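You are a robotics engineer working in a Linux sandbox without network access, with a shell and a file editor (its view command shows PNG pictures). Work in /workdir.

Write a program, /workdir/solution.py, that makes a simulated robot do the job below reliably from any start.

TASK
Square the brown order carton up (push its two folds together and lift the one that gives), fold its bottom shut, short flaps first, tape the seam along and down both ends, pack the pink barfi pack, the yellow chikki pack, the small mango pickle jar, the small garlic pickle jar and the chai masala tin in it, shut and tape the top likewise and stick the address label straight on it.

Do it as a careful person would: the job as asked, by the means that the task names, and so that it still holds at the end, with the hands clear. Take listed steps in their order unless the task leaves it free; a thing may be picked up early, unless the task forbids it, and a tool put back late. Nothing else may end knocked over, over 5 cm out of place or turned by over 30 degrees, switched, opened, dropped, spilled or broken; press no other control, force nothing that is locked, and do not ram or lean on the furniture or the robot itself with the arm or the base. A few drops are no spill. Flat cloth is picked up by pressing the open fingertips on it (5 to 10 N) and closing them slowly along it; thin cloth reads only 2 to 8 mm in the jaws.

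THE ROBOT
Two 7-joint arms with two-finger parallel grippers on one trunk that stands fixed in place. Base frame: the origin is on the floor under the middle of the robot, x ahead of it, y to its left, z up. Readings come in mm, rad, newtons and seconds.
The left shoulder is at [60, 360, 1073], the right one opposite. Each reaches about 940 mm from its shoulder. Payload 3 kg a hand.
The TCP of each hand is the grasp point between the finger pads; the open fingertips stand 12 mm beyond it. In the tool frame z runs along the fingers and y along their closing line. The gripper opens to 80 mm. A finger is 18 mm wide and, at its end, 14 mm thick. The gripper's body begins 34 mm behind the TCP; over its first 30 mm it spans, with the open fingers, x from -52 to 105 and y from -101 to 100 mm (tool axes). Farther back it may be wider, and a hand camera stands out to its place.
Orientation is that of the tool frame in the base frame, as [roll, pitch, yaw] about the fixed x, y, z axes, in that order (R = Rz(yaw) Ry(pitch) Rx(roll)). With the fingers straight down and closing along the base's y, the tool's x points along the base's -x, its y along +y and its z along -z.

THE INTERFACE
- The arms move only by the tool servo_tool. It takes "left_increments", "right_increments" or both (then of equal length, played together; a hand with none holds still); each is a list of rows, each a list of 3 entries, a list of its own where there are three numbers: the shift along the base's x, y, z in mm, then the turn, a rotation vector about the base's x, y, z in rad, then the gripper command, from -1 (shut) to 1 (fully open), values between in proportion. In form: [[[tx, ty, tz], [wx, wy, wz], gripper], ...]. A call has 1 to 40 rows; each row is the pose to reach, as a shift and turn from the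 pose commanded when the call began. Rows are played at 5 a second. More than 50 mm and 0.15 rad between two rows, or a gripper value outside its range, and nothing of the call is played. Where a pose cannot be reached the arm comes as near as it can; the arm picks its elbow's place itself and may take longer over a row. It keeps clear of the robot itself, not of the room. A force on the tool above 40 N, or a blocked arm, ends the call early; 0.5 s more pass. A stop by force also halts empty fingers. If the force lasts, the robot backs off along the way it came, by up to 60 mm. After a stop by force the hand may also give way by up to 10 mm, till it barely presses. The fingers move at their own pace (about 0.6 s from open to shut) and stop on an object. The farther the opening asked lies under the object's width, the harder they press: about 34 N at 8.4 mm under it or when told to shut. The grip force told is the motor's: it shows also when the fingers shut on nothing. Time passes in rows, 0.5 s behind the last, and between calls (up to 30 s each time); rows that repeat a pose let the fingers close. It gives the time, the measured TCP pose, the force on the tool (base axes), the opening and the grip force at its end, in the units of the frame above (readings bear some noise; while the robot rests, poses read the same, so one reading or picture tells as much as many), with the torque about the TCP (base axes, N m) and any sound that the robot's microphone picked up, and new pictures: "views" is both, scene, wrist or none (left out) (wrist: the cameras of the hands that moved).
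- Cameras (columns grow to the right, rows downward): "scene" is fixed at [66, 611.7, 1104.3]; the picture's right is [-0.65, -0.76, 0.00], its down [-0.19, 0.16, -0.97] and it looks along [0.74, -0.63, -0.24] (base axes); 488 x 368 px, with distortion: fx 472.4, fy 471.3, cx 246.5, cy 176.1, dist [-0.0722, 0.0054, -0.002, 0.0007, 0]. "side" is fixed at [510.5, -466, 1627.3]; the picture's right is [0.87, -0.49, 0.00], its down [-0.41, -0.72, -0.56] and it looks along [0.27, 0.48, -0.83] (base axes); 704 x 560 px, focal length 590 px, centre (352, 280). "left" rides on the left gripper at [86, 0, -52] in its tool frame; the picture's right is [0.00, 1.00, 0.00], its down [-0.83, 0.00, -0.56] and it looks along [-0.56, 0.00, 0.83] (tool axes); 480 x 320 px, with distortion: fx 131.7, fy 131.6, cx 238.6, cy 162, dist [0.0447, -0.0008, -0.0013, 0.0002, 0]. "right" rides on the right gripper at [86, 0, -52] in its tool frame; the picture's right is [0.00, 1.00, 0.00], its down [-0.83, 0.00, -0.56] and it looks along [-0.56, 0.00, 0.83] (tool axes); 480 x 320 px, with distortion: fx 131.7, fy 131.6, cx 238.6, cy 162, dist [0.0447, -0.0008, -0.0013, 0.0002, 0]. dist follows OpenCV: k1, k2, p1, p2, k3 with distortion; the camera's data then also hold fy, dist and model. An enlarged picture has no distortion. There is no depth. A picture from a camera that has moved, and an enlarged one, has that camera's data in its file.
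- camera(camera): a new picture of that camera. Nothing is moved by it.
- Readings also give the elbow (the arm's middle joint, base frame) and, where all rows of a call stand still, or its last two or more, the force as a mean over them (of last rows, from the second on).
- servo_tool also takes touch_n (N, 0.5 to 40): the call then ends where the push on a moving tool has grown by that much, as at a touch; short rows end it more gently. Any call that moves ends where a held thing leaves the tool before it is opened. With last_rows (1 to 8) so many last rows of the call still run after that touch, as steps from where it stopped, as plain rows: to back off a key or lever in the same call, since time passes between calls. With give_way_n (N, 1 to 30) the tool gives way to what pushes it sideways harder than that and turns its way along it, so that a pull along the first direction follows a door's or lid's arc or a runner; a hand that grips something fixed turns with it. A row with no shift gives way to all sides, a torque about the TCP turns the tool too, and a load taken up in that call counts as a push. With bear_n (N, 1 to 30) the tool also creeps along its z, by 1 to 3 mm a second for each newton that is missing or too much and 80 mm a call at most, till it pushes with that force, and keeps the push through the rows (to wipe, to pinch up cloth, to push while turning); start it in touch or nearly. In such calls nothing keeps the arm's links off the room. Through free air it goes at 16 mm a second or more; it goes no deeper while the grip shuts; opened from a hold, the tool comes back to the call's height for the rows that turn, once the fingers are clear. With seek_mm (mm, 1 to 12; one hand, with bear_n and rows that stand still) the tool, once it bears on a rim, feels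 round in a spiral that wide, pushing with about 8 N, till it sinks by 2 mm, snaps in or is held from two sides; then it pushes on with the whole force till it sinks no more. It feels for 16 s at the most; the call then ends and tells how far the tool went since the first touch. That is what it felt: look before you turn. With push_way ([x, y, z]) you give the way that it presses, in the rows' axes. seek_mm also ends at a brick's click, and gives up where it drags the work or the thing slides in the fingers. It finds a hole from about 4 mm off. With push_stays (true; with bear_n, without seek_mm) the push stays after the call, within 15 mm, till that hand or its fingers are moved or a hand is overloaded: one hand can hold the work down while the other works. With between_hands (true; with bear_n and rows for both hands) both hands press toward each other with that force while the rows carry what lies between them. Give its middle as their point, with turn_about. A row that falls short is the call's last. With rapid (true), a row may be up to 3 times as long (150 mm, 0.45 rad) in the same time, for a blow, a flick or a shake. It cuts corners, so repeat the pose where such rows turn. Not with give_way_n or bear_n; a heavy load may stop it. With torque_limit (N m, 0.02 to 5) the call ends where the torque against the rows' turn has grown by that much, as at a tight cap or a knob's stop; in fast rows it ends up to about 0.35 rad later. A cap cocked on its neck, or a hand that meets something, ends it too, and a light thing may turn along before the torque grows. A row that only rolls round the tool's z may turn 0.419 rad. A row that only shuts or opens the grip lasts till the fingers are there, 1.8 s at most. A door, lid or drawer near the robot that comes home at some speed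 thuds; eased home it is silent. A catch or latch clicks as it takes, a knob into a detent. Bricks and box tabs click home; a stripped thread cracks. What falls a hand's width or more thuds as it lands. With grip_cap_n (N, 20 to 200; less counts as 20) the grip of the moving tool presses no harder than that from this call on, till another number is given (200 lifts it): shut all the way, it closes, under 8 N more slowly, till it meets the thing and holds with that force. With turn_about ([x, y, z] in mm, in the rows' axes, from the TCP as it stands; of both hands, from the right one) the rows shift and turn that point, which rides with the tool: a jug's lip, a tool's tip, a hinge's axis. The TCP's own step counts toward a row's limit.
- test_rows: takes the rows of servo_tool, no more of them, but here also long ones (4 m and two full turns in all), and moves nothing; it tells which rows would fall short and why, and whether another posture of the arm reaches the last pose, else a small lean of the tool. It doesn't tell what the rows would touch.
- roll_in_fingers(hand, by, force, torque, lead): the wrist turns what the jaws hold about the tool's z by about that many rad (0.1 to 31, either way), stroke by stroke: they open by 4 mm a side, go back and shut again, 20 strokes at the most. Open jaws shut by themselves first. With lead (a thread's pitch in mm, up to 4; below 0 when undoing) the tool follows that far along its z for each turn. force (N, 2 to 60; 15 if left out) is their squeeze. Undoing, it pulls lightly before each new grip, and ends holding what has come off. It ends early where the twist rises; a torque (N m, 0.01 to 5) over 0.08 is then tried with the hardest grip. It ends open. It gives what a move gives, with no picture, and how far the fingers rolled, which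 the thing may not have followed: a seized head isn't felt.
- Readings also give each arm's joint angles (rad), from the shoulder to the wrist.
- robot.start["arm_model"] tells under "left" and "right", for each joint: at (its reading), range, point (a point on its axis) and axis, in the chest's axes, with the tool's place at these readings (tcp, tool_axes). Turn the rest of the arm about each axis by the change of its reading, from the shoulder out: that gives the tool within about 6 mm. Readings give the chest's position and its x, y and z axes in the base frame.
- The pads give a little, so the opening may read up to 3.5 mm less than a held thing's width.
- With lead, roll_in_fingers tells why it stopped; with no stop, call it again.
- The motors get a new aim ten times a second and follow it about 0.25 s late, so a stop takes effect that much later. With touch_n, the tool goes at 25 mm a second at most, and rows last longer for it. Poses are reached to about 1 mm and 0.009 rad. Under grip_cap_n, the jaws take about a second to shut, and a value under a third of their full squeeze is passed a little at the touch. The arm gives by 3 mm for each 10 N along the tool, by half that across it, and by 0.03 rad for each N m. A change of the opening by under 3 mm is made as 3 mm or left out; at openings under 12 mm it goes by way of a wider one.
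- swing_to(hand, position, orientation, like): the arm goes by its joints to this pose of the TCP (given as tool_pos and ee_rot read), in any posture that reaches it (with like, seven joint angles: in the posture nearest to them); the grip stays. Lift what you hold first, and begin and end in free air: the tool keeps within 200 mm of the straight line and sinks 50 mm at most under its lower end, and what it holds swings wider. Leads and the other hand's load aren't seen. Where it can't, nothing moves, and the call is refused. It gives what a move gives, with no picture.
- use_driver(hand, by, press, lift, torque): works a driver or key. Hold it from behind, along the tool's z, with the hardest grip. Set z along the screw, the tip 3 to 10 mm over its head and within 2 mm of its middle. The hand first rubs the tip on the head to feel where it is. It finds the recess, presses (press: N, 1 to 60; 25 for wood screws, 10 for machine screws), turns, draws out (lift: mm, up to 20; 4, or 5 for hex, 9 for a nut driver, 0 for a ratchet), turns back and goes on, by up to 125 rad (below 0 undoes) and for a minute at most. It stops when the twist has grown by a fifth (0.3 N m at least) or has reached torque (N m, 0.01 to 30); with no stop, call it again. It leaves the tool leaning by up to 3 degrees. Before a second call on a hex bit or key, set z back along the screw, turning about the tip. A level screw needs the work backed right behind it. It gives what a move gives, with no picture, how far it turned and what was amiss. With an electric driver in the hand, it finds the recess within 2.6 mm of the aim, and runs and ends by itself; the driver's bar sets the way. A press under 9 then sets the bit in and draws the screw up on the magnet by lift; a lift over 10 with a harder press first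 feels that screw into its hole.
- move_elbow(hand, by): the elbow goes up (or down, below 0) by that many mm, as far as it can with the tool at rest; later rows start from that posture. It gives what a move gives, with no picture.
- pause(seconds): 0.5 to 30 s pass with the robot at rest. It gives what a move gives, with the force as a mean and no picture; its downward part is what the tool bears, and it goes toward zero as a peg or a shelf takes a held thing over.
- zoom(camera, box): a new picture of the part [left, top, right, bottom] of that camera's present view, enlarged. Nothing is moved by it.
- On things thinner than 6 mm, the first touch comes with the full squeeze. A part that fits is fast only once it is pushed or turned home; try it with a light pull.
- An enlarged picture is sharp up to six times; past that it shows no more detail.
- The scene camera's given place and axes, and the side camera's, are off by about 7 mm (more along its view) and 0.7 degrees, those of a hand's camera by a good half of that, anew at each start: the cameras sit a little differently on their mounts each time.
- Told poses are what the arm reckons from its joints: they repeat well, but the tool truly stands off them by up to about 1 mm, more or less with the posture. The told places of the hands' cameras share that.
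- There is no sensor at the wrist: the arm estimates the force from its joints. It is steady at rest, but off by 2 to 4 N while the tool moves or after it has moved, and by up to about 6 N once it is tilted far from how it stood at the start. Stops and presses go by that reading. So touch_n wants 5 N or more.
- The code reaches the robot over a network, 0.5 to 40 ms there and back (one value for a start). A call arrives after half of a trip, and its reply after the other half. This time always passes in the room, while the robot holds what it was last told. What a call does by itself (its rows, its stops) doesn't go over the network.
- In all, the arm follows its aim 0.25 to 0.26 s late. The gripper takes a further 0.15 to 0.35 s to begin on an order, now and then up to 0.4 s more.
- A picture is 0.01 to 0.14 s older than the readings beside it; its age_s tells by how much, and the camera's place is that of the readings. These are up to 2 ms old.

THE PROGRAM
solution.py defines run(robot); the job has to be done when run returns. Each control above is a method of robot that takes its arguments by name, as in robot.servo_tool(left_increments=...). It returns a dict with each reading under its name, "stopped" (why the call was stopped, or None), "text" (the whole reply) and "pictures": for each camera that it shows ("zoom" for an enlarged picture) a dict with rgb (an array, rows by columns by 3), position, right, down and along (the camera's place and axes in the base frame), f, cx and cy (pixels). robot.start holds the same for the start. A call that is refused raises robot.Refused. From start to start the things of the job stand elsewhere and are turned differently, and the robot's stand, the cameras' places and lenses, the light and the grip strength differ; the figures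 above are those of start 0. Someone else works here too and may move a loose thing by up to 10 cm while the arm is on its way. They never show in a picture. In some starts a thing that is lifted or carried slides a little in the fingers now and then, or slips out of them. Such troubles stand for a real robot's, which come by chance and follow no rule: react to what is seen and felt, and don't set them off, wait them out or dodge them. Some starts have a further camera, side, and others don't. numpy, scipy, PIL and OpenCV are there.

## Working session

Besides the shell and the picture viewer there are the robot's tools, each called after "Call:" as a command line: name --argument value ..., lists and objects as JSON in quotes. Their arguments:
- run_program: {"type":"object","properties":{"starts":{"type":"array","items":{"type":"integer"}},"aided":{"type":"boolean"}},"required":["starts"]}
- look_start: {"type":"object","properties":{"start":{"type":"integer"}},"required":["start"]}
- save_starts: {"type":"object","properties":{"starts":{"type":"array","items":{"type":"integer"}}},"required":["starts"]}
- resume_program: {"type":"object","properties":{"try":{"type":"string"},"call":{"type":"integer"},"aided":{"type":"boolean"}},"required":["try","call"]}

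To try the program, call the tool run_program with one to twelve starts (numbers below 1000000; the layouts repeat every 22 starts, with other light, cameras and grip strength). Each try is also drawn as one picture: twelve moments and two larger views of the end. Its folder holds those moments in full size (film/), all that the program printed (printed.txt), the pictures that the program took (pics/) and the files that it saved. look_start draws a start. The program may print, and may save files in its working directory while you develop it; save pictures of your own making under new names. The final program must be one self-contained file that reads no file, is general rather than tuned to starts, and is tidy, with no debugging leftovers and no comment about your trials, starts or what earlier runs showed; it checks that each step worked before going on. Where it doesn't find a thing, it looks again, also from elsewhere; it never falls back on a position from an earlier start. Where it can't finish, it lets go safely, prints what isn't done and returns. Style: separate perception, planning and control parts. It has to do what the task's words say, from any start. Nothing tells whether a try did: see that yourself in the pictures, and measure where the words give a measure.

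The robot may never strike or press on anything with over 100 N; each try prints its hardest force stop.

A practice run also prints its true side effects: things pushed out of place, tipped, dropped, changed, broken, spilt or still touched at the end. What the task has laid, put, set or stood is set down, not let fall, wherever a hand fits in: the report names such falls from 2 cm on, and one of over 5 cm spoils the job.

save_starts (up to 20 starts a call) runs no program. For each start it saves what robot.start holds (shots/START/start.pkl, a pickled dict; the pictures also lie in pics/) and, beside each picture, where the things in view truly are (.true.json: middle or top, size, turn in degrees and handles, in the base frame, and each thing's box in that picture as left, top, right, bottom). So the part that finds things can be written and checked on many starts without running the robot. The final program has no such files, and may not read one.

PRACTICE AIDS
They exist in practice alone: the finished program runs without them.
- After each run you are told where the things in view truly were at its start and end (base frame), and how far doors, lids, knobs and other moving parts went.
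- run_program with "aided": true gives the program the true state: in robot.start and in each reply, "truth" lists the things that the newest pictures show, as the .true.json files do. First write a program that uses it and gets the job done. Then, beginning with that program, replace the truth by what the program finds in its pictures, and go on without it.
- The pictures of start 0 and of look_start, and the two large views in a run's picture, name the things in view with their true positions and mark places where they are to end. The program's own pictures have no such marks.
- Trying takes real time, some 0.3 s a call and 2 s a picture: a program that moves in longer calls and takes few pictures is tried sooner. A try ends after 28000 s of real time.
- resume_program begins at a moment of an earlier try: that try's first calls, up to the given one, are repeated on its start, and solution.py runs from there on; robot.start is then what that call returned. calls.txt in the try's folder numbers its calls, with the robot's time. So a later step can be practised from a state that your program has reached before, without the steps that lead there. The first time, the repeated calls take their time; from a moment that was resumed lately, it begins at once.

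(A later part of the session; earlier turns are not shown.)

```bash
cd /workdir; ls; wc -l src/*; ls runs | tail -5; cat dev/build.py; cat dev/harness.py
```

```text
dev
pics
runs
shots
solution.py
src
start0
  226 src/a_head.py
  199 src/b_perc.py
  131 src/c_find.py
  364 src/d_plan.py
  137 src/e_ctrl.py
  443 src/f_job.py
 1500 total
069_start5
070_start5
071_start0
071_start11
071_start5
# build.py [final | until=N halt=0/1 resume=RUN:CALL]
import sys,glob,pickle
src=''.join(open(f).read() for f in sorted(glob.glob('/workdir/src/[a-z]_*.py')))
if 'final' not in sys.argv:
    o=dict(a.split('=') for a in sys.argv[1:]); st=None
    if 'resume' in o:
        r,n=o['resume'].split(':'); d=glob.glob(f'/workdir/runs/{r}*')[0]; f=open(d+'/state.pk','rb')
        while True:
            try: x=pickle.load(f)
            except EOFError: break
            if x[0]==int(n) or 'exp' in o and x[0]<int(n): st=x
        print(d,st[:2]); st=pickle.dumps((int(n),)+st[1:])
    src+=f"\nRESUME={st!r}\nUNTIL={o.get('until',99)}\nHALT={o.get('halt',1)}\n"+open('/workdir/dev/harness.py').read()
    if 'exp' in o: src+=open('/workdir/dev/'+o['exp']+'.py').read()
open('/workdir/solution.py','w').write(src); compile(src,'solution.py','exec')


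# ---- dev harness
import pickle, time as _time, traceback
np.set_printoptions(precision=1, suppress=True, linewidth=250)
_CLS={c.__name__:c for c in (Pose,Place,Carton,Thing,Camera,Slot)}
_CONST={'LYING':LYING,'STANDING':STANDING,'ON_END':ON_END}
def freeze(o,seen):
    for k,v in _CONST.items():
        if o is v: return ('@const',k)
    if type(o).__name__ in _CLS:
        if isinstance(o,Thing):
            if id(o) in seen: return ('@ref',id(o))
            seen.add(id(o))
        return ('@obj',type(o).__name__,id(o),{k:freeze(v,seen) for k,v in o.__dict__.items()})
    if isinstance(o,(list,tuple)): return ('@'+type(o).__name__,[freeze(v,seen) for v in o])
    if isinstance(o,dict): return {k:freeze(v,seen) for k,v in o.items()}
    return o
def thaw(o,seen):
    if isinstance(o,dict): return {k:thaw(v,seen) for k,v in o.items()}
    if isinstance(o,tuple):
        if o[0]=='@const': return _CONST[o[1]]
        if o[0]=='@ref': return seen[o[1]]
        if o[0]=='@obj':
            x=object.__new__(_CLS[o[1]]); seen[o[2]]=x; x.__dict__.update(thaw(o[3],seen)); return x
        return (list if o[0]=='@list' else tuple)(thaw(v,seen) for v in o[1])
    return o
def LOG(*a):
    with open('log.txt','a') as f: print(*a,file=f)
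def DUMP(name,o):
    with open(name,'ab') as f: pickle.dump(o,f)
class Spy:
    def __init__(s,r): s.r=r; s.n=0; s.start=r.start; s.t=0; s.T={}; s.Refused=r.Refused
    def __getattr__(s,k):
        def call(**kw):
            r=getattr(s.r,k)(**kw); s.n+=1; s.t=r.get('time_s',s.t)
            if k in('camera','zoom'):
                T=r.get('truth') or []; T=T['things'] if isinstance(T,dict) else T
                for p in r['pictures'].values(): p['call']=s.n; p['T']={t['name']:t for t in T}; s.T.update(p['T'])
                return r
            st=[f.name for f in traceback.extract_stack() if f.name not in('call','play','go','<module>','run','attempt','wrapped')][-3:]
            o=f"#{s.n} t{s.t:.0f} {'>'.join(st[-2:])}"
            for h in HANDS:
                if h+'_increments' in kw or k!='servo_tool':
                    o+=f" {h[0]}{np.array(r[h+'_tool_pos'])} F{np.array(r[h+'_force'])} w{r[h+'_width']}"+(f" g{r[h+'_grasp_force']}" if 'grip' in st else '')
                    if h=='right' and 15<r['right_width']<36 and r['right_grasp_force']>10: o+=f" M{r['right_wrist_torque']}"
            ex=[l for l in r['text'].split('\n') if not l.startswith(('time_s','left_','right_','chest','stops so far')) and 'joints allow' not in l]
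            LOG(o,' '.join(ex)[:260]); DUMP('q.pk',(s.n,st,r['left_joint angles'],r['right_joint angles']))
            return r
        return call
_View=View.__init__
def _vi(s,picture,camera): _View(s,picture,camera); s.call=picture.get('call'); s.T=picture.get('T',{})
View.__init__=_vi
def tcarton(T):
    o=[]
    for n,t in T.items():
        n=n.replace('brown order carton','C')
        if n=='C': o.append(f"C{t['centre']}y{t['yaw']}t{t['tilt']}")
        elif n=='C inside': o.append(f"in{t['top']}y{t['yaw']}")
        elif 'now' in t and abs(t['now'])>1.5: o.append(f"{''.join(w[0] if i!=1 else w[:2] for i,w in enumerate(n[2:].split()))}={t['now']:.0f}")
    return ' '.join(o)
def fmt(o):
    if isinstance(o,Place): return f"({o.x:.1f},{o.y:.1f},{o.yaw:.1f})"
    if isinstance(o,Carton): return f"{fmt(o.place)} skew{o.skew:.1f} {np.asarray(o.upper)}"
    if isinstance(o,Thing): return o.name
    if isinstance(o,(tuple,list)): return '['+' '.join(map(fmt,o))+']'
    return str(o)
def watch(name):
    f=globals()[name]
    def wrapped(*a,**k):
        t0=_time.process_time(); cams=[(v.call,v.camera.mount.copy(),v.camera.cast) for v in a[0]] if name[:4] in('find','cali') else None
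        before=freeze(list(a[1:]),set()); r=f(*a,**k); dt=_time.process_time()-t0
        if cams:
            T={}
            for v in a[0]: T.update(v.T)
            DUMP('seen.pk',(name,cams,before,freeze(r,set()),T)); tr=''
            if name in('find_carton','calibrate'): tr=tcarton(T)
            elif isinstance(a[1],Thing): tr=' '.join(f"{t.get('centre')}y{t.get('yaw')}t{t.get('tilt')}" for n,t in T.items() if a[1].name in n)
            LOG(f"  {name} {fmt(a[1]) if isinstance(a[1],Thing) else ''} -> {fmt(r)} | {tr} | pics {[c[0] for c in cams][-4:]} {dt:.1f}s")
        else: LOG(f"  {name} -> {fmt(r)} {dt:.1f}s")
        return r
    globals()[name]=wrapped
for _n in [n for n in list(globals()) if n.startswith(('plan_','find_')) and n!='find_edges']+['calibrate']: watch(_n)
class Stop(BaseException): pass
_run=run; _Job=Job
def run(robot):
    spy=Spy(robot)
    class J(_Job):
        def __init__(s,r):
            _Job.__init__(s,r); s.first=0
            if RESUME:
                spy.n,s.first,d,a=pickle.loads(RESUME); seen={}; s.__dict__.update(thaw(d,seen)); s.arms.__dict__.update(thaw(a,seen))
        def mark(s,i):
            seen=set(); DUMP('state.pk',(spy.n,i,freeze({k:v for k,v in s.__dict__.items() if k not in('arms','first')},seen),freeze({k:v for k,v in s.arms.__dict__.items() if k not in('robot','reply')},seen)))
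        def steps(s):
            if 'experiment' in globals():
                s.arms.aim={h:s.arms.pose(h) for h in HANDS}; s.index=s.first; experiment(s); raise Stop()
            def wrap_(i,name,f):
                def g():
                    if i>=UNTIL: raise Stop()
                    s.index=i; s.mark(i); LOG(f'== {i} {name} #{spy.n} t{spy.t:.0f}')
                    try: f()
                    except Trouble as t:
                        LOG('!!',t)
                        if HALT: print('TROUBLE',name,spy.n,t); raise Stop()
                        raise
                return g
            return [(n,wrap_(i,n,f)) for i,(n,f) in enumerate(_Job.steps(s))][s.first:]
        def take(s,*a): s.mark(s.index); LOG(f'== {s.index} take #{spy.n}'); return _Job.take(s,*a)
    made=[]
    globals()['Job']=lambda r:(made.append(J(r)),made[0])[1]
    try: _run(spy)
    except Stop:
        if getattr(made[0],'index',0)==UNTIL-1: made[0].mark(UNTIL)
    LOG(f'== end #{spy.n} t{spy.t:.0f}')
def zoom_at(a,p,size=60,cam='scene'):
    v=View(a.robot.camera(camera=cam)['pictures'][cam],Camera()); u=v.project(p)
    a.robot.zoom(camera=cam,box=[int(u[0]-size),int(u[1]-size),int(u[0]+size),int(u[1]+size)])
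```

```bash
cd /workdir; cat src/e_ctrl.py src/f_job.py
```

```text
# ======================================================================= control

CLEAR = TABLE + 320                 # a hand this high passes over everything


def lean_and_yaw(hand, axes):
    """An orientation as the lean of the fingers (rad, about x and y) and a yaw within the wrist's range."""
    axis = np.cross(-Z, axes[:, 2])
    lean = axis * np.arctan2(np.linalg.norm(axis), -axes[2, 2]) / max(np.linalg.norm(axis), 1e-9)
    upright = Rotation.from_rotvec(-lean).as_matrix() @ axes @ DOWN.T
    middle = -75 if hand == "left" else 35
    return np.r_[lean[:2], middle + wrap(np.degrees(np.arctan2(upright[1, 0], upright[0, 0])) - middle)]


def turning(hand, start, end):
    """The orientation at each share of a turn that the wrist can make, and the angle that it covers."""
    direct = turn_between(start, end)
    first, last = lean_and_yaw(hand, start), lean_and_yaw(hand, end)

    def at(share):
        if np.linalg.norm(direct) < 0.5:
            return Rotation.from_rotvec(share * direct).as_matrix() @ start
        values = first + share * (last - first)
        return Rotation.from_rotvec(values * (1, 1, 0)).as_matrix() @ rot(Z, values[2]) @ DOWN

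    return at, 10 * np.degrees(max(np.linalg.norm(turn_between(at(k / 10), at(k / 10 + 0.1))) for k in range(10)))


class Arms:
    """Moves the hands through poses in the base frame, and takes their pictures."""

    def __init__(self, robot):
        self.robot, self.reply = robot, robot.start
        self.aim = {hand: self.pose(hand) for hand in HANDS}
        self.adrift = set()         # hands whose commanded pose is only roughly known
        self.cameras = {hand: Camera() for hand in HANDS}
        self.heard = ""

    def pose(self, hand):
        return Pose(vec(*self.reply[hand + "_tool_pos"]),
                    Rotation.from_euler("xyz", self.reply[hand + "_ee_rot"]).as_matrix(), self.width(hand))

    def width(self, hand):
        return self.reply[hand + "_width"]

    def force(self, hand):
        return vec(*self.reply[hand + "_force"])

    def torque(self, hand):
        return vec(*self.reply[hand + "_wrist_torque"])

    def view(self, hand):
        return View(self.robot.camera(camera=hand)["pictures"][hand], self.cameras[hand])

    def wait(self, seconds):
        self.reply = self.robot.pause(seconds=seconds)

    def rows(self, stations, step, turn):
        """The stations with as many more between them as the steps ask for."""
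        rows, last = [], self.aim
        for station in stations:
            turns = {hand: turning(hand, last[hand].axes, pose.axes) for hand, pose in station.items()}
            count = max(1, *(int(np.ceil(max(np.linalg.norm(pose.point - last[hand].point) / step, turns[hand][1] / turn) - 1e-6))
                             for hand, pose in station.items()))
            rows += [{hand: Pose(last[hand].point + share * (pose.point - last[hand].point), turns[hand][0](share),
                                 last[hand].width if pose.width is None else pose.width)
                      for hand, pose in station.items()} for share in np.arange(1, count + 1) / count]
            last = rows[-1]
        return rows

    def play(self, stations, step=40, turn=8, hold=0, **options):
        """Goes through stations. Returns whether a touch that was asked for ended the move."""
        rows = self.rows(stations, step, turn)
        rows += rows[-1:] * hold
        for first in range(0, len(rows), 40):
            batch = rows[first:first + 40]
            increments = {hand + "_increments": [[(row[hand].point - self.aim[hand].point).tolist(),
                                                  turn_between(self.aim[hand].axes, row[hand].axes).tolist(),
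                                                  float(np.clip(row[hand].width / 40 - 1, -1, 1))] for row in batch]
                          for hand in batch[0]}
            self.reply = self.robot.servo_tool(**increments, **options)
            self.aim.update(batch[-1])
            self.heard += "".join(line for line in self.reply["text"].splitlines() if line.startswith("heard"))
            stopped, short = self.reply["stopped"], "out of reach" in self.reply["text"]
            missed = short and any(np.linalg.norm(self.pose(hand).point - self.aim[hand].point) > 8 for hand in batch[0])
            if stopped or missed or "bear_n" in options:
                self.adrift.update(batch[0])
                self.take_as_aim(batch[0])
            if stopped and "as was asked" in stopped:
                return True
            if stopped or missed:
                raise Trouble(stopped or "a pose is out of reach")
        return False

    def take_as_aim(self, hands):
        for hand in hands:
            self.aim[hand] = self.pose(hand).opened(self.aim[hand].width)

    def go(self, hand, *poses, **options):
        return self.play([{hand: pose} for pose in poses], **options)

    def grip(self, hand, width, **options):
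        self.go(hand, self.aim[hand].opened(width), hold=4, **options)
        return self.width(hand)

    def lift(self, hands, height):
        """Raises hands into free air, where their commanded poses can be read off again."""
        station = {hand: self.aim[hand].raised(max(0, height - self.aim[hand].point[2])) for hand in hands}
        lost = self.adrift & set(hands)
        if lost or any(self.aim[hand].point[2] < height - 1 for hand in hands):
            self.play([station], hold=2 * bool(lost))
        self.take_as_aim(lost)
        self.adrift -= lost

    def travel(self, station, height=CLEAR, **options):
        """Goes up, across and down to a station."""
        self.lift(station, height)
        above = {hand: pose.raised(max(0, height - pose.point[2])) for hand, pose in station.items()}
        self.play([above, station], **options)

    def rest(self, *hands):
        self.travel({hand: REST[hand] for hand in hands})

    def bear(self, hand, force, *poses, **options):
        """Presses down with a force, through poses if any are given."""
        self.go(hand, self.aim[hand], hold=6, bear_n=force, push_way=[0, 0, -1], **options)
        if poses:
            level = self.aim[hand].point[2]
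            self.go(hand, *(pose.raised(level - pose.point[2]) for pose in poses),
                    step=8, turn=2, hold=1, bear_n=force, push_way=[0, 0, -1])

    def push_at(self, hand, point, normal):
        """The push along a normal on a point of the tool, from the force and the torque together."""
        lever = np.cross(self.aim[hand].axes @ point, normal) / 1000
        return (self.force(hand) @ normal + 75 * self.torque(hand) @ lever) / (1 + 75 * lever @ lever)


# ======================================================================= the job

LOW = TABLE + 250                   # goods are carried this high, just over the upright carton's flaps


class Job:
    """The steps of the job. Each ends with a check, and can be begun again after trouble."""

    def __init__(self, robot):
        self.arms = Arms(robot)
        self.goods, self.gun, self.label = job_things()
        self.carton = None
        self.packing = []           # the goods that are still to be packed, each with its slot
        self.surveys = 0

    def steps(self):
        return [("find the things", self.survey), ("square the carton up", self.square_up),
                ("stand it on its top", self.stand_up), ("fold the bottom's short flaps", self.fold_short_flaps),
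                ("turn it to the work place", self.swing_round), ("fold the bottom's long flaps", self.fold_long_flaps),
                ("tape the bottom", self.tape), ("turn it upright", self.turn_upright), ("pack the goods", self.pack),
                ("fold the top's short flaps", self.fold_short_flaps), ("fold the top's long flaps", self.fold_long_flaps),
                ("tape the top", self.tape), ("stick the label on", self.stick_label)]

    def things(self, but=None):
        """What stands on the table besides the carton."""
        standing = [thing for thing, _ in self.packing] + [self.gun, self.label, feeder_under(self.label)]
        return [thing for thing in standing if thing is not but]

    def survey(self):
        views = []
        self.surveys += 1
        for station in survey_stations(30 * (self.surveys - 1)):
            self.arms.play([station], hold=2)
            views += [self.arms.view(hand) for hand in HANDS]
        self.carton = calibrate(views, [self.arms.cameras[hand] for hand in HANDS])
        if self.carton is None:
            raise Trouble("the flat carton isn't to be seen")
        areas = [(thing, Place(760, 280, 0), (230, 190, 84)) for thing in self.goods]
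        areas += [(self.gun, Place(780, -470, 0), (180, 180, 40)), (self.label, Place(850, -280, 0), (180, 180, 45))]
        for thing, around, spans in areas:
            thing.place = find_thing(views, thing, around, spans)
            if thing.place is None:
                raise Trouble(f"the {thing.name} isn't to be seen")
        self.packing = plan_packing(self.goods)

    def look(self, hands=HANDS, **expected):
        """Measures the carton, which is expected to have changed as given."""
        self.carton, views = replace(self.carton, **expected), []
        for station in carton_views(self.carton):
            self.arms.travel({hand: station[hand] for hand in hands}, hold=2)
            views += [self.arms.view(hand) for hand in hands]
            found = find_carton(views, self.carton)
            if found:
                self.carton = found
                return
        raise Trouble("the carton isn't as expected")

    def locate(self, thing, hand):
        """Measures a thing from close by; follows it if it was moved, and looks from higher if it isn't there."""
        higher = 0
        for _ in range(5):
            views = []
            for pose in thing_views(thing, higher):
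                self.arms.travel({hand: within_reach(hand, pose)}, LOW, hold=2)
                views.append(self.arms.view(hand))
            place = find_thing(views, thing, thing.place, (120 + higher, 120 + higher, 48))
            moved = place is None or place.off(thing.place) > 25
            thing.place = place or thing.place
            if not moved:
                return
            higher = 0 if place else higher + 50
        raise Trouble(f"the {thing.name} isn't to be seen")

    def drag(self, target, height):
        """Slides the flat or the shut carton to a place, with the fingertips pressed on it."""
        arms, start = self.arms, self.carton.place
        axes = DOWN if self.carton.stance is LYING else CAMERA_RIGHT
        arms.rest("left")
        arms.travel({"right": start.pose((0, 0, height + 30), axes, 80, TIPS)})
        arms.go("right", start.pose((0, 0, height + 1), axes, about=TIPS), step=6)
        arms.bear("right", 20, *(place.pose((0, 0, height), axes, about=TIPS) for place in drag_way(start, target)))
        self.look(place=target)

    def square_up(self):
        arms = self.arms
        place, slide = plan_squaring(self.carton, self.things(), may_drag=self.carton.skew < 10)
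        if place is not self.carton.place:
            self.drag(place, 2 * BOARD)
            place, slide = plan_squaring(self.carton, self.things(), may_drag=False)
        base, start = base_of(self.carton), np.clip(self.carton.skew, 2, 75)
        slid, left = base.shifted(0, -slide), base.axes[:, 1]
        arms.travel({hand: pose.raised(60) for hand, pose in folds_pushed(base, start, 24).items()})
        arms.play([folds_pushed(base, start, 24), folds_pushed(base, start, 16)], step=15)
        arms.play([folds_pushed(base, start)], step=3, hold=2)
        middle = max(40, start)
        arms.play([folds_pushed(base, angle) for angle in np.linspace(start, middle, 9)], step=8, hold=2)
        arms.play([folds_pushed(slid, angle) for angle in np.linspace(middle, 78, 9)], step=8, hold=2)
        arms.play([{**folds_pushed(slid, angle), "right": wall_pushed(slid, angle, below)}
                   for angle, below in ((83, 12), (90, 14))], step=6)
        # The right hand holds the carton square while the left one goes to its upper wall.
        arms.go("right", wall_pushed(slid, 90, 45), step=6)
        arms.go("right", wall_pushed(slid, 90, 60), step=3, hold=2)
        low = arms.aim["left"]
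        arms.go("left", low.shifted(15 * left + 8 * Z), low.shifted(20 * left + 80 * Z),
                replace(low.shifted(20 * left + 200 * Z), axes=slid.axes @ CAMERA_LEFT),
                upper_wall_led(slid, 90, -15), step=25)
        arms.go("left", upper_wall_led(slid, 90), step=4, hold=2)
        arms.go("right", *(arms.aim["right"].shifted(-out * left + up * Z) for out, up in ((10, 10), (100, 60))), step=20)
        # The folds spring back, so they are taken past square and kept there a while.
        arms.go("left", *(upper_wall_led(slid, angle) for angle in (95, 100, 110, 120, 126, 131)), step=10, hold=2)
        arms.wait(30)
        arms.go("left", *(upper_wall_led(slid, angle) for angle in (126, 120, 110, 100, 90)),
                upper_wall_led(slid, 90, -15), step=10)
        self.look(place=slid, skew=89)
        if abs(self.carton.skew - 90) > 8:
            raise Trouble("the carton doesn't stay square")

    def quarter_turn(self, target, grip):
        """Takes the carton between both hands and tips it a quarter turn, away from the robot."""
        arms = self.arms

        def station(*args):
            return clamp(self.carton, target, grip, *args)

        def squeeze():
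            return (arms.force("left") - arms.force("right")) @ self.carton.place.axes[:, 1] / 2

        arms.travel(station(0, 24, 70))
        arms.play([station(0, 18, 10), station(0, 14, 0)], step=15, hold=2)
        loose = squeeze()
        arms.play([station(0)], step=3, hold=2)
        if squeeze() - loose < 5:
            raise Trouble("the hands didn't get hold of the carton")
        arms.play([station(share, 0, 12) for share in np.linspace(0, 1, 10)], step=12, turn=5, hold=1)
        arms.play([station(1)], step=3, hold=1)
        arms.play([station(1, 14, 0), station(1, 18, 10), station(1, 24, 70)], step=10)

    def stand_up(self):
        target = plan_standing(self.carton, self.things())
        self.quarter_turn(target, STAND_GRIP)
        self.look(place=target.shifted(yaw=-90), stance=STANDING)

    def turn_upright(self):
        target = plan_work_place(True, self.things())
        if self.carton.stance is STANDING:
            self.quarter_turn(self.carton.place.toward(target, 0.5), FLIP_GRIPS[0])
            self.look(place=self.carton.place.toward(target, 0.5), stance=ON_END)
        self.quarter_turn(target, FLIP_GRIPS[1])
        self.look(place=target, stance=STANDING, upper=np.zeros(4), lower=90)

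    def lead_flap(self, hand, pose_at, side, end):
        """Sets the fingertips on a flap's edge and leads it round to an angle."""
        start = self.carton.upper[side] if side in (FAR, NEAR) else min(self.carton.upper[side], 0) - 1
        self.arms.travel({hand: pose_at(self.carton, side, start).raised(25)})
        self.arms.go(hand, pose_at(self.carton, side, start), step=4, hold=2)
        self.arms.go(hand, *(pose_at(self.carton, side, angle) for angle in range(0, end + 1, 5) if angle > start), step=8)

    def fold_short_flaps(self):
        """They spring back, so each is pressed well into the carton for a while."""
        for side, hand, idle in ((FAR, "right", "left"), (NEAR, "left", "right")):
            if self.carton.upper[side] < 45:
                self.arms.rest(idle)
                self.lead_flap(hand, on_short_flap, side, 120)
                self.arms.wait(20)
                self.arms.go(hand, self.arms.aim[hand].raised(90), step=15)
                self.look(upper=self.carton.with_flap(side, 70).upper)
        if min(self.carton.upper[[FAR, NEAR]]) < 45:
            raise Trouble("a short flap doesn't stay down")

    def swing_round(self):
        """Draws the carton by a long flap to where its seam can be taped."""
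        arms, carton = self.arms, self.carton
        target = plan_work_place(False, self.things())
        arms.rest("left")
        arms.travel({"right": pinching(carton, carton.place).raised(45).opened(32)})
        arms.go("right", pinching(carton, carton.place), step=12, hold=1)
        arms.grip("right", 0)
        arms.go("right", *(pinching(carton, carton.place.toward(target, share)).raised(1) for share in np.linspace(0, 1, 10)),
                step=10, turn=4.5, hold=2)
        arms.go("right", pinching(carton, target), step=3, hold=1)
        arms.grip("right", 32)
        self.look(place=target)
        if self.carton.place.off(target) > 18:
            raise Trouble("the carton didn't follow")

    def fold_long_flaps(self):
        arms = self.arms
        if self.carton.upper[LEFT] < 30:
            holding = self.carton.place.pose((0, -52, self.carton.rim + 0.5), CAMERA_RIGHT, 80, TIPS)
            arms.rest("left")
            arms.travel({"right": holding.raised(63)}, step=25)
            arms.go("right", holding, step=6, hold=1)
            self.lead_flap("left", on_long_flap, LEFT, 60)
            arms.go("right", holding.raised(118), step=15)
            self.finish_long_flap("left", LEFT)
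        if self.carton.upper[RIGHT] < 30:
            arms.rest("left")
            self.lead_flap("right", on_long_flap, RIGHT, 60)
            self.finish_long_flap("right", RIGHT)
        if min(self.carton.upper[[LEFT, RIGHT]]) < 30:
            raise Trouble("a long flap doesn't stay over the short ones")

    def finish_long_flap(self, hand, side):
        self.arms.go(hand, *(on_long_flap(self.carton, side, angle) for angle in (70, 80, 90)), step=8)
        self.arms.wait(10)
        self.arms.go(hand, *(on_long_flap(self.carton, side, angle) for angle in (70, 50, 40)),
                     on_long_flap(self.carton, side, 35).raised(40), step=15)
        self.look(upper=np.maximum(self.carton.with_flap(side, 48).upper, (85, -90, 85, -90)))

    def hold_down(self, pose):
        """The left hand presses the long flaps shut, and stays."""
        self.arms.go("left", pose.raised(2), step=8)
        self.arms.bear("left", 25, push_stays=True)

    def tape(self):
        arms = self.arms
        pressing = self.carton.place.pose((-80, 0, self.carton.top), DOWN, 80, TIPS)
        arms.rest("right")
        arms.travel({"left": pressing.raised(80)})
        self.hold_down(pressing)
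        self.look(["right"], upper=np.full(4, 90.0))
        grasp = self.take_gun()
        self.tape_far_end()
        self.tape_seam()
        self.tape_near_end()
        self.release_seam()
        arms.go("right", taping(self.carton, -170, 60, 130), taping(self.carton, -100, 100, 130), step=25)
        self.put_gun_back(grasp)
        self.look()
        if min(self.carton.upper[[LEFT, RIGHT]]) < 80:
            raise Trouble("the tape doesn't hold the seam")

    def take_gun(self):
        """The fingers slide up to the roll, which keeps the gun from twisting out of them on the far end."""
        arms, gun = self.arms, self.gun
        self.locate(gun, "right")
        arms.travel({"right": gun_grasp(gun, 8).raised(70)}, LOW)
        arms.go("right", gun_grasp(gun, 8), step=12, hold=1)
        arms.grip("right", 27)
        arms.go("right", gun_grasp(gun, SNUG + 5, 27), step=3, hold=2)
        if abs(arms.grip("right", 0) - self.gun_width()) > 4:
            raise Trouble("the tape gun isn't in the hand")
        arms.go("right", arms.aim["right"].raised(250), step=20)
        return gun_grasp(gun)

    def gun_width(self):
        return np.ptp(self.gun.shape[0][:, 1])

    def put_gun_back(self, grasp):
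        arms = self.arms
        arms.go("right", replace(grasp, point=vec(650, -400, 1100), width=0), step=30)
        arms.go("right", grasp.raised(200).opened(0), grasp.raised(20).opened(0), step=25)
        arms.go("right", grasp.opened(0), step=4, hold=1)
        arms.grip("right", grasp.width)
        arms.go("right", grasp.raised(70), step=20)

    def roll(self, *spots, step=5):
        """Leads the gun's roller through spots: along the seam, over the top, and the gun's angle."""
        self.arms.go("right", *(taping(self.carton, *spot) for spot in spots), step=step, hold=1)

    def feel(self, spots, normal, level):
        """Steps the roller through spots till it is pushed back along a normal; returns that spot."""
        pushes = []
        for spot in spots:
            self.arms.go("right", taping(self.carton, *spot), step=4, hold=2)
            pushes.append(self.arms.push_at("right", ROLLER, self.carton.place.axes @ normal))
            if pushes[-1] - pushes[0] >= level:
                return spot
        raise Trouble("the tape gun met nothing")

    def tape_far_end(self):
        arms, carton = self.arms, self.carton
        arms.go("right", taping(carton, 150, 60, 85).shifted(-150 * carton.place.axes[:, 1]), step=30)
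        arms.go("right", taping(carton, 150, 40, 85), taping(carton, 146, -52, 70), step=25)
        x = self.feel([(x, -52, 70) for x in range(141, 105, -3)], X, 2.2)[0] - 6
        arms.heard = ""
        self.roll((x, -52, 70), (x, -10, 70))
        if "rip" not in arms.heard:
            raise Trouble("the tape didn't take on the far end")
        self.roll((x + 3, -4, 70), (133, 4, 72), (131, 12, 75), (123, 15, 80), (116, 20, 85))

    def tape_seam(self):
        z = self.feel([(116, z, 85) for z in (17, *np.arange(12.5, -8, -1.5))], Z, 7.5)[1]
        self.roll((35, z, 85), step=8)
        self.release_seam()
        self.roll((0, z - 1.5, 115), (-115, z - 2.5, 120), step=8)

    def release_seam(self):
        """The left hand leaves the carton to the side."""
        held, left = self.arms.aim["left"], self.carton.place.axes[:, 1]
        self.arms.go("left", held.raised(25), held.shifted(60 * left + 55 * Z), held.shifted(200 * left + 95 * Z), step=20)
        self.arms.lift(["left"], 0)

    def tape_near_end(self):
        arms, carton = self.arms, self.carton
        pressing = carton.place.pose((30, 60, carton.top + 4), rot(X, -25) @ CAMERA_LEFT, 80, TIPS)
        arms.go("left", pressing.shifted(carton.place.axes @ (0, 140, 85)), pressing.raised(35), step=25)
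        self.hold_down(pressing)
        self.roll((-122, 8, 130), (-131, 7, 140), (-137, 0, 155), (-141, -12, 168))
        x = self.feel([(x, -12, 168) for x in (-139, *np.arange(-135, -105, 1.5))], -X, 2.5)[0]
        self.roll((x + 2, -12, 168), (x + 2, -67, 168))
        self.cut_tape(x)
        self.roll((-165, -67, 140), (-175, -40, 145), step=10)

    def cut_tape(self, x):
        """With the roller pressed on the near end, the gun is tipped till its blade meets the tape."""
        self.arms.heard = ""
        for depth, angle in itertools.product((7, 10, 13), (145, 138, 134, 131, 128)):
            self.roll((x + depth, -67, angle))
            if "snap" in self.arms.heard:
                return
        raise Trouble("the tape wasn't cut")

    def pack(self):
        while self.packing:
            thing, slot = self.packing[0]
            self.arms.rest("right")
            self.take(thing, slot.lean)
            self.set_in(thing, slot)
            self.look()
            self.check_packed(thing, slot)
            del self.packing[0]

    def take(self, thing, lean):
        """Picks one of the goods up, leaning as its slot asks; a far pack is first brought nearer."""
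        others = self.things(but=thing)
        self.locate(thing, "left")
        grasp = plan_grasp(thing, others, (lean,) if thing.is_round else (0, 15, 22, 30, 36))
        if grasp[2] != lean:
            stopover = plan_stopover(thing, grasp, others)
            self.pick(thing, grasping(thing, *grasp))
            down = grasping(thing, stopover, *grasp[1:])
            self.arms.go("left", down.raised(60).opened(0), down.raised(8).opened(0), step=25)
            self.arms.go("left", down.opened(0), step=4, hold=1)
            self.arms.grip("left", down.width)
            thing.place = stopover
            self.locate(thing, "left")
            grasp = plan_grasp(thing, others, (lean,))
        self.pick(thing, grasping(thing, *grasp))

    def pick(self, thing, pose):
        self.arms.travel({"left": pose.raised(60)}, TABLE + 130)
        self.arms.go("left", pose, step=12, hold=1)
        if abs(self.arms.grip("left", 0, grip_cap_n=20) - thing.size[1]) > 5:
            raise Trouble(f"the {thing.name} isn't in the hand")
        self.arms.go("left", pose.raised(60).opened(0), step=20)

    def set_in(self, thing, slot):
        arms, carton = self.arms, self.carton
        z = grip_height(thing) + (2 * BOARD if slot.x else BOARD + 1)
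        way = slot.way_in(carton)
        arms.travel({"left": way[0]}, LOW, step=30)
        arms.go("left", *way[1:], slot.pose(carton, slot.x, z + 12), step=12)
        arms.go("left", slot.pose(carton, slot.x, z), step=4, hold=1)
        arms.grip("left", thing.size[1] + 12)
        if slot.x:
            self.push_to_end(thing, slot, z)
        arms.go("left", slot.pose(carton, 0, 100), way[0], step=20)

    def push_to_end(self, thing, slot, z):
        """The shut fingers get behind the thing and push it on; where the hand fills the carton, they open."""
        arms, carton, way = self.arms, self.carton, np.sign(slot.x)
        arms.go("left", slot.pose(carton, slot.x, z + 24), step=10)
        arms.grip("left", 0)
        slot = replace(slot, lean=6 * (slot.side < 0))      # keeps the forearm off the right flap
        arms.go("left", *(slot.pose(carton, -28 * way, z + up, roll=12 * way) for up in (24, 11)), step=8, hold=1)
        arms.go("left", slot.pose(carton, -17 * way, z + 8), slot.pose(carton, -10 * way, z), slot.pose(carton, slot.x, z),
                step=6, hold=1)
        widest = 2 * (HALF_LONG - thing.size[1] - 2 - abs(slot.x) - 14)
        arms.go("left", *(slot.pose(carton, slot.x, z, width) for width in np.linspace(12, widest, 6)), hold=2)
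        arms.go("left", slot.pose(carton, slot.x / 2, z + 5, 30), step=6)

    def check_packed(self, thing, slot):
        place = self.carton.place
        self.arms.travel({"left": looking(place.world((0, 0, 0)), place.yaw - 90, 0, 370)}, hold=2)
        x = np.sign(slot.x) * (HALF_LONG - thing.size[1] / 2)
        found = find_packed([self.arms.view("left")], thing, place.shifted(x, slot.y, 90))
        if found is None:
            raise Trouble(f"the {thing.name} isn't in the carton")
        thing.place = found

    def stick_label(self):
        arms = self.arms
        target = plan_labelling(self.carton, self.label, self.things(but=self.label))
        if target is not self.carton.place:
            self.drag(target, self.carton.top)
        arms.rest("left")
        self.locate(self.label, "right")
        grasp, along = label_grasp(self.label), self.label.place.axes[:, 0]
        arms.travel({"right": grasp.shifted(-45 * grasp.axes[:, 2])}, step=30)
        arms.go("right", grasp, step=10, hold=1)
        arms.grip("right", 0)
        held = arms.aim["right"]
        arms.go("right", held.shifted(10 * Z - 15 * along), held.shifted(70 * Z - 25 * along), step=6)
        self.lay_label()
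        self.smooth_label()
        self.look()

    def lay_label(self):
        """The label's free end comes down first, and the rest is laid after it."""
        def at(x, z, pitch, width=None):
            return label_held(self.carton.place, (x, LABEL_ASIDE, self.carton.top + z), pitch, width)

        self.arms.travel({"right": at(0, 130, 45)}, TABLE + 260, step=20, turn=5)
        self.arms.go("right", at(2, 86, 45), at(0, 75, 45), at(-15, 55, 47), at(-30, 30, 50), at(-34, 20, 60),
                     at(-37, 16, 62), step=5, turn=4, hold=2)
        self.arms.grip("right", 12)
        self.arms.go("right", at(-52, 16, 62), at(-77, 16, 62), step=4)
        self.arms.go("right", at(-87, 100, 62), step=15)

    def smooth_label(self):
        """The fingertips press on the label's middle and open, strip by strip."""
        arms = self.arms
        poses = [self.carton.place.pose((8, LABEL_ASIDE + y, self.carton.top), CAMERA_RIGHT, 0, TIPS) for y in (9, -9, 27, -27)]
        arms.travel({"right": poses[0].raised(15)}, TABLE + 200)
        for pose in poses:
            arms.go("right", pose.raised(12), hold=3)
            arms.go("right", pose.raised(-3), step=4, hold=1)
            arms.go("right", *(pose.raised(-3).opened(width) for width in (20, 40, 60, 80)), hold=2)
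            arms.go("right", pose.raised(12).opened(80), step=8)

    def let_go(self):
        """Brings both hands clear of everything."""
        for hand in HANDS:
            aim = self.arms.aim[hand]
            self.arms.grip(hand, min(80, self.arms.width(hand) + 14))
            self.arms.go(hand, aim.shifted(-20 * aim.axes[:, 2]).opened(None), step=10)
        self.arms.rest(*HANDS)


def run(robot):
    job = Job(robot)
    steps = job.steps()
    for index, (name, step) in enumerate(steps):
        try:
            step()
        except Trouble as trouble:
            print(f"Could not {name}: {trouble}")
            job.let_go()
            return
    job.arms.rest(*HANDS)
```

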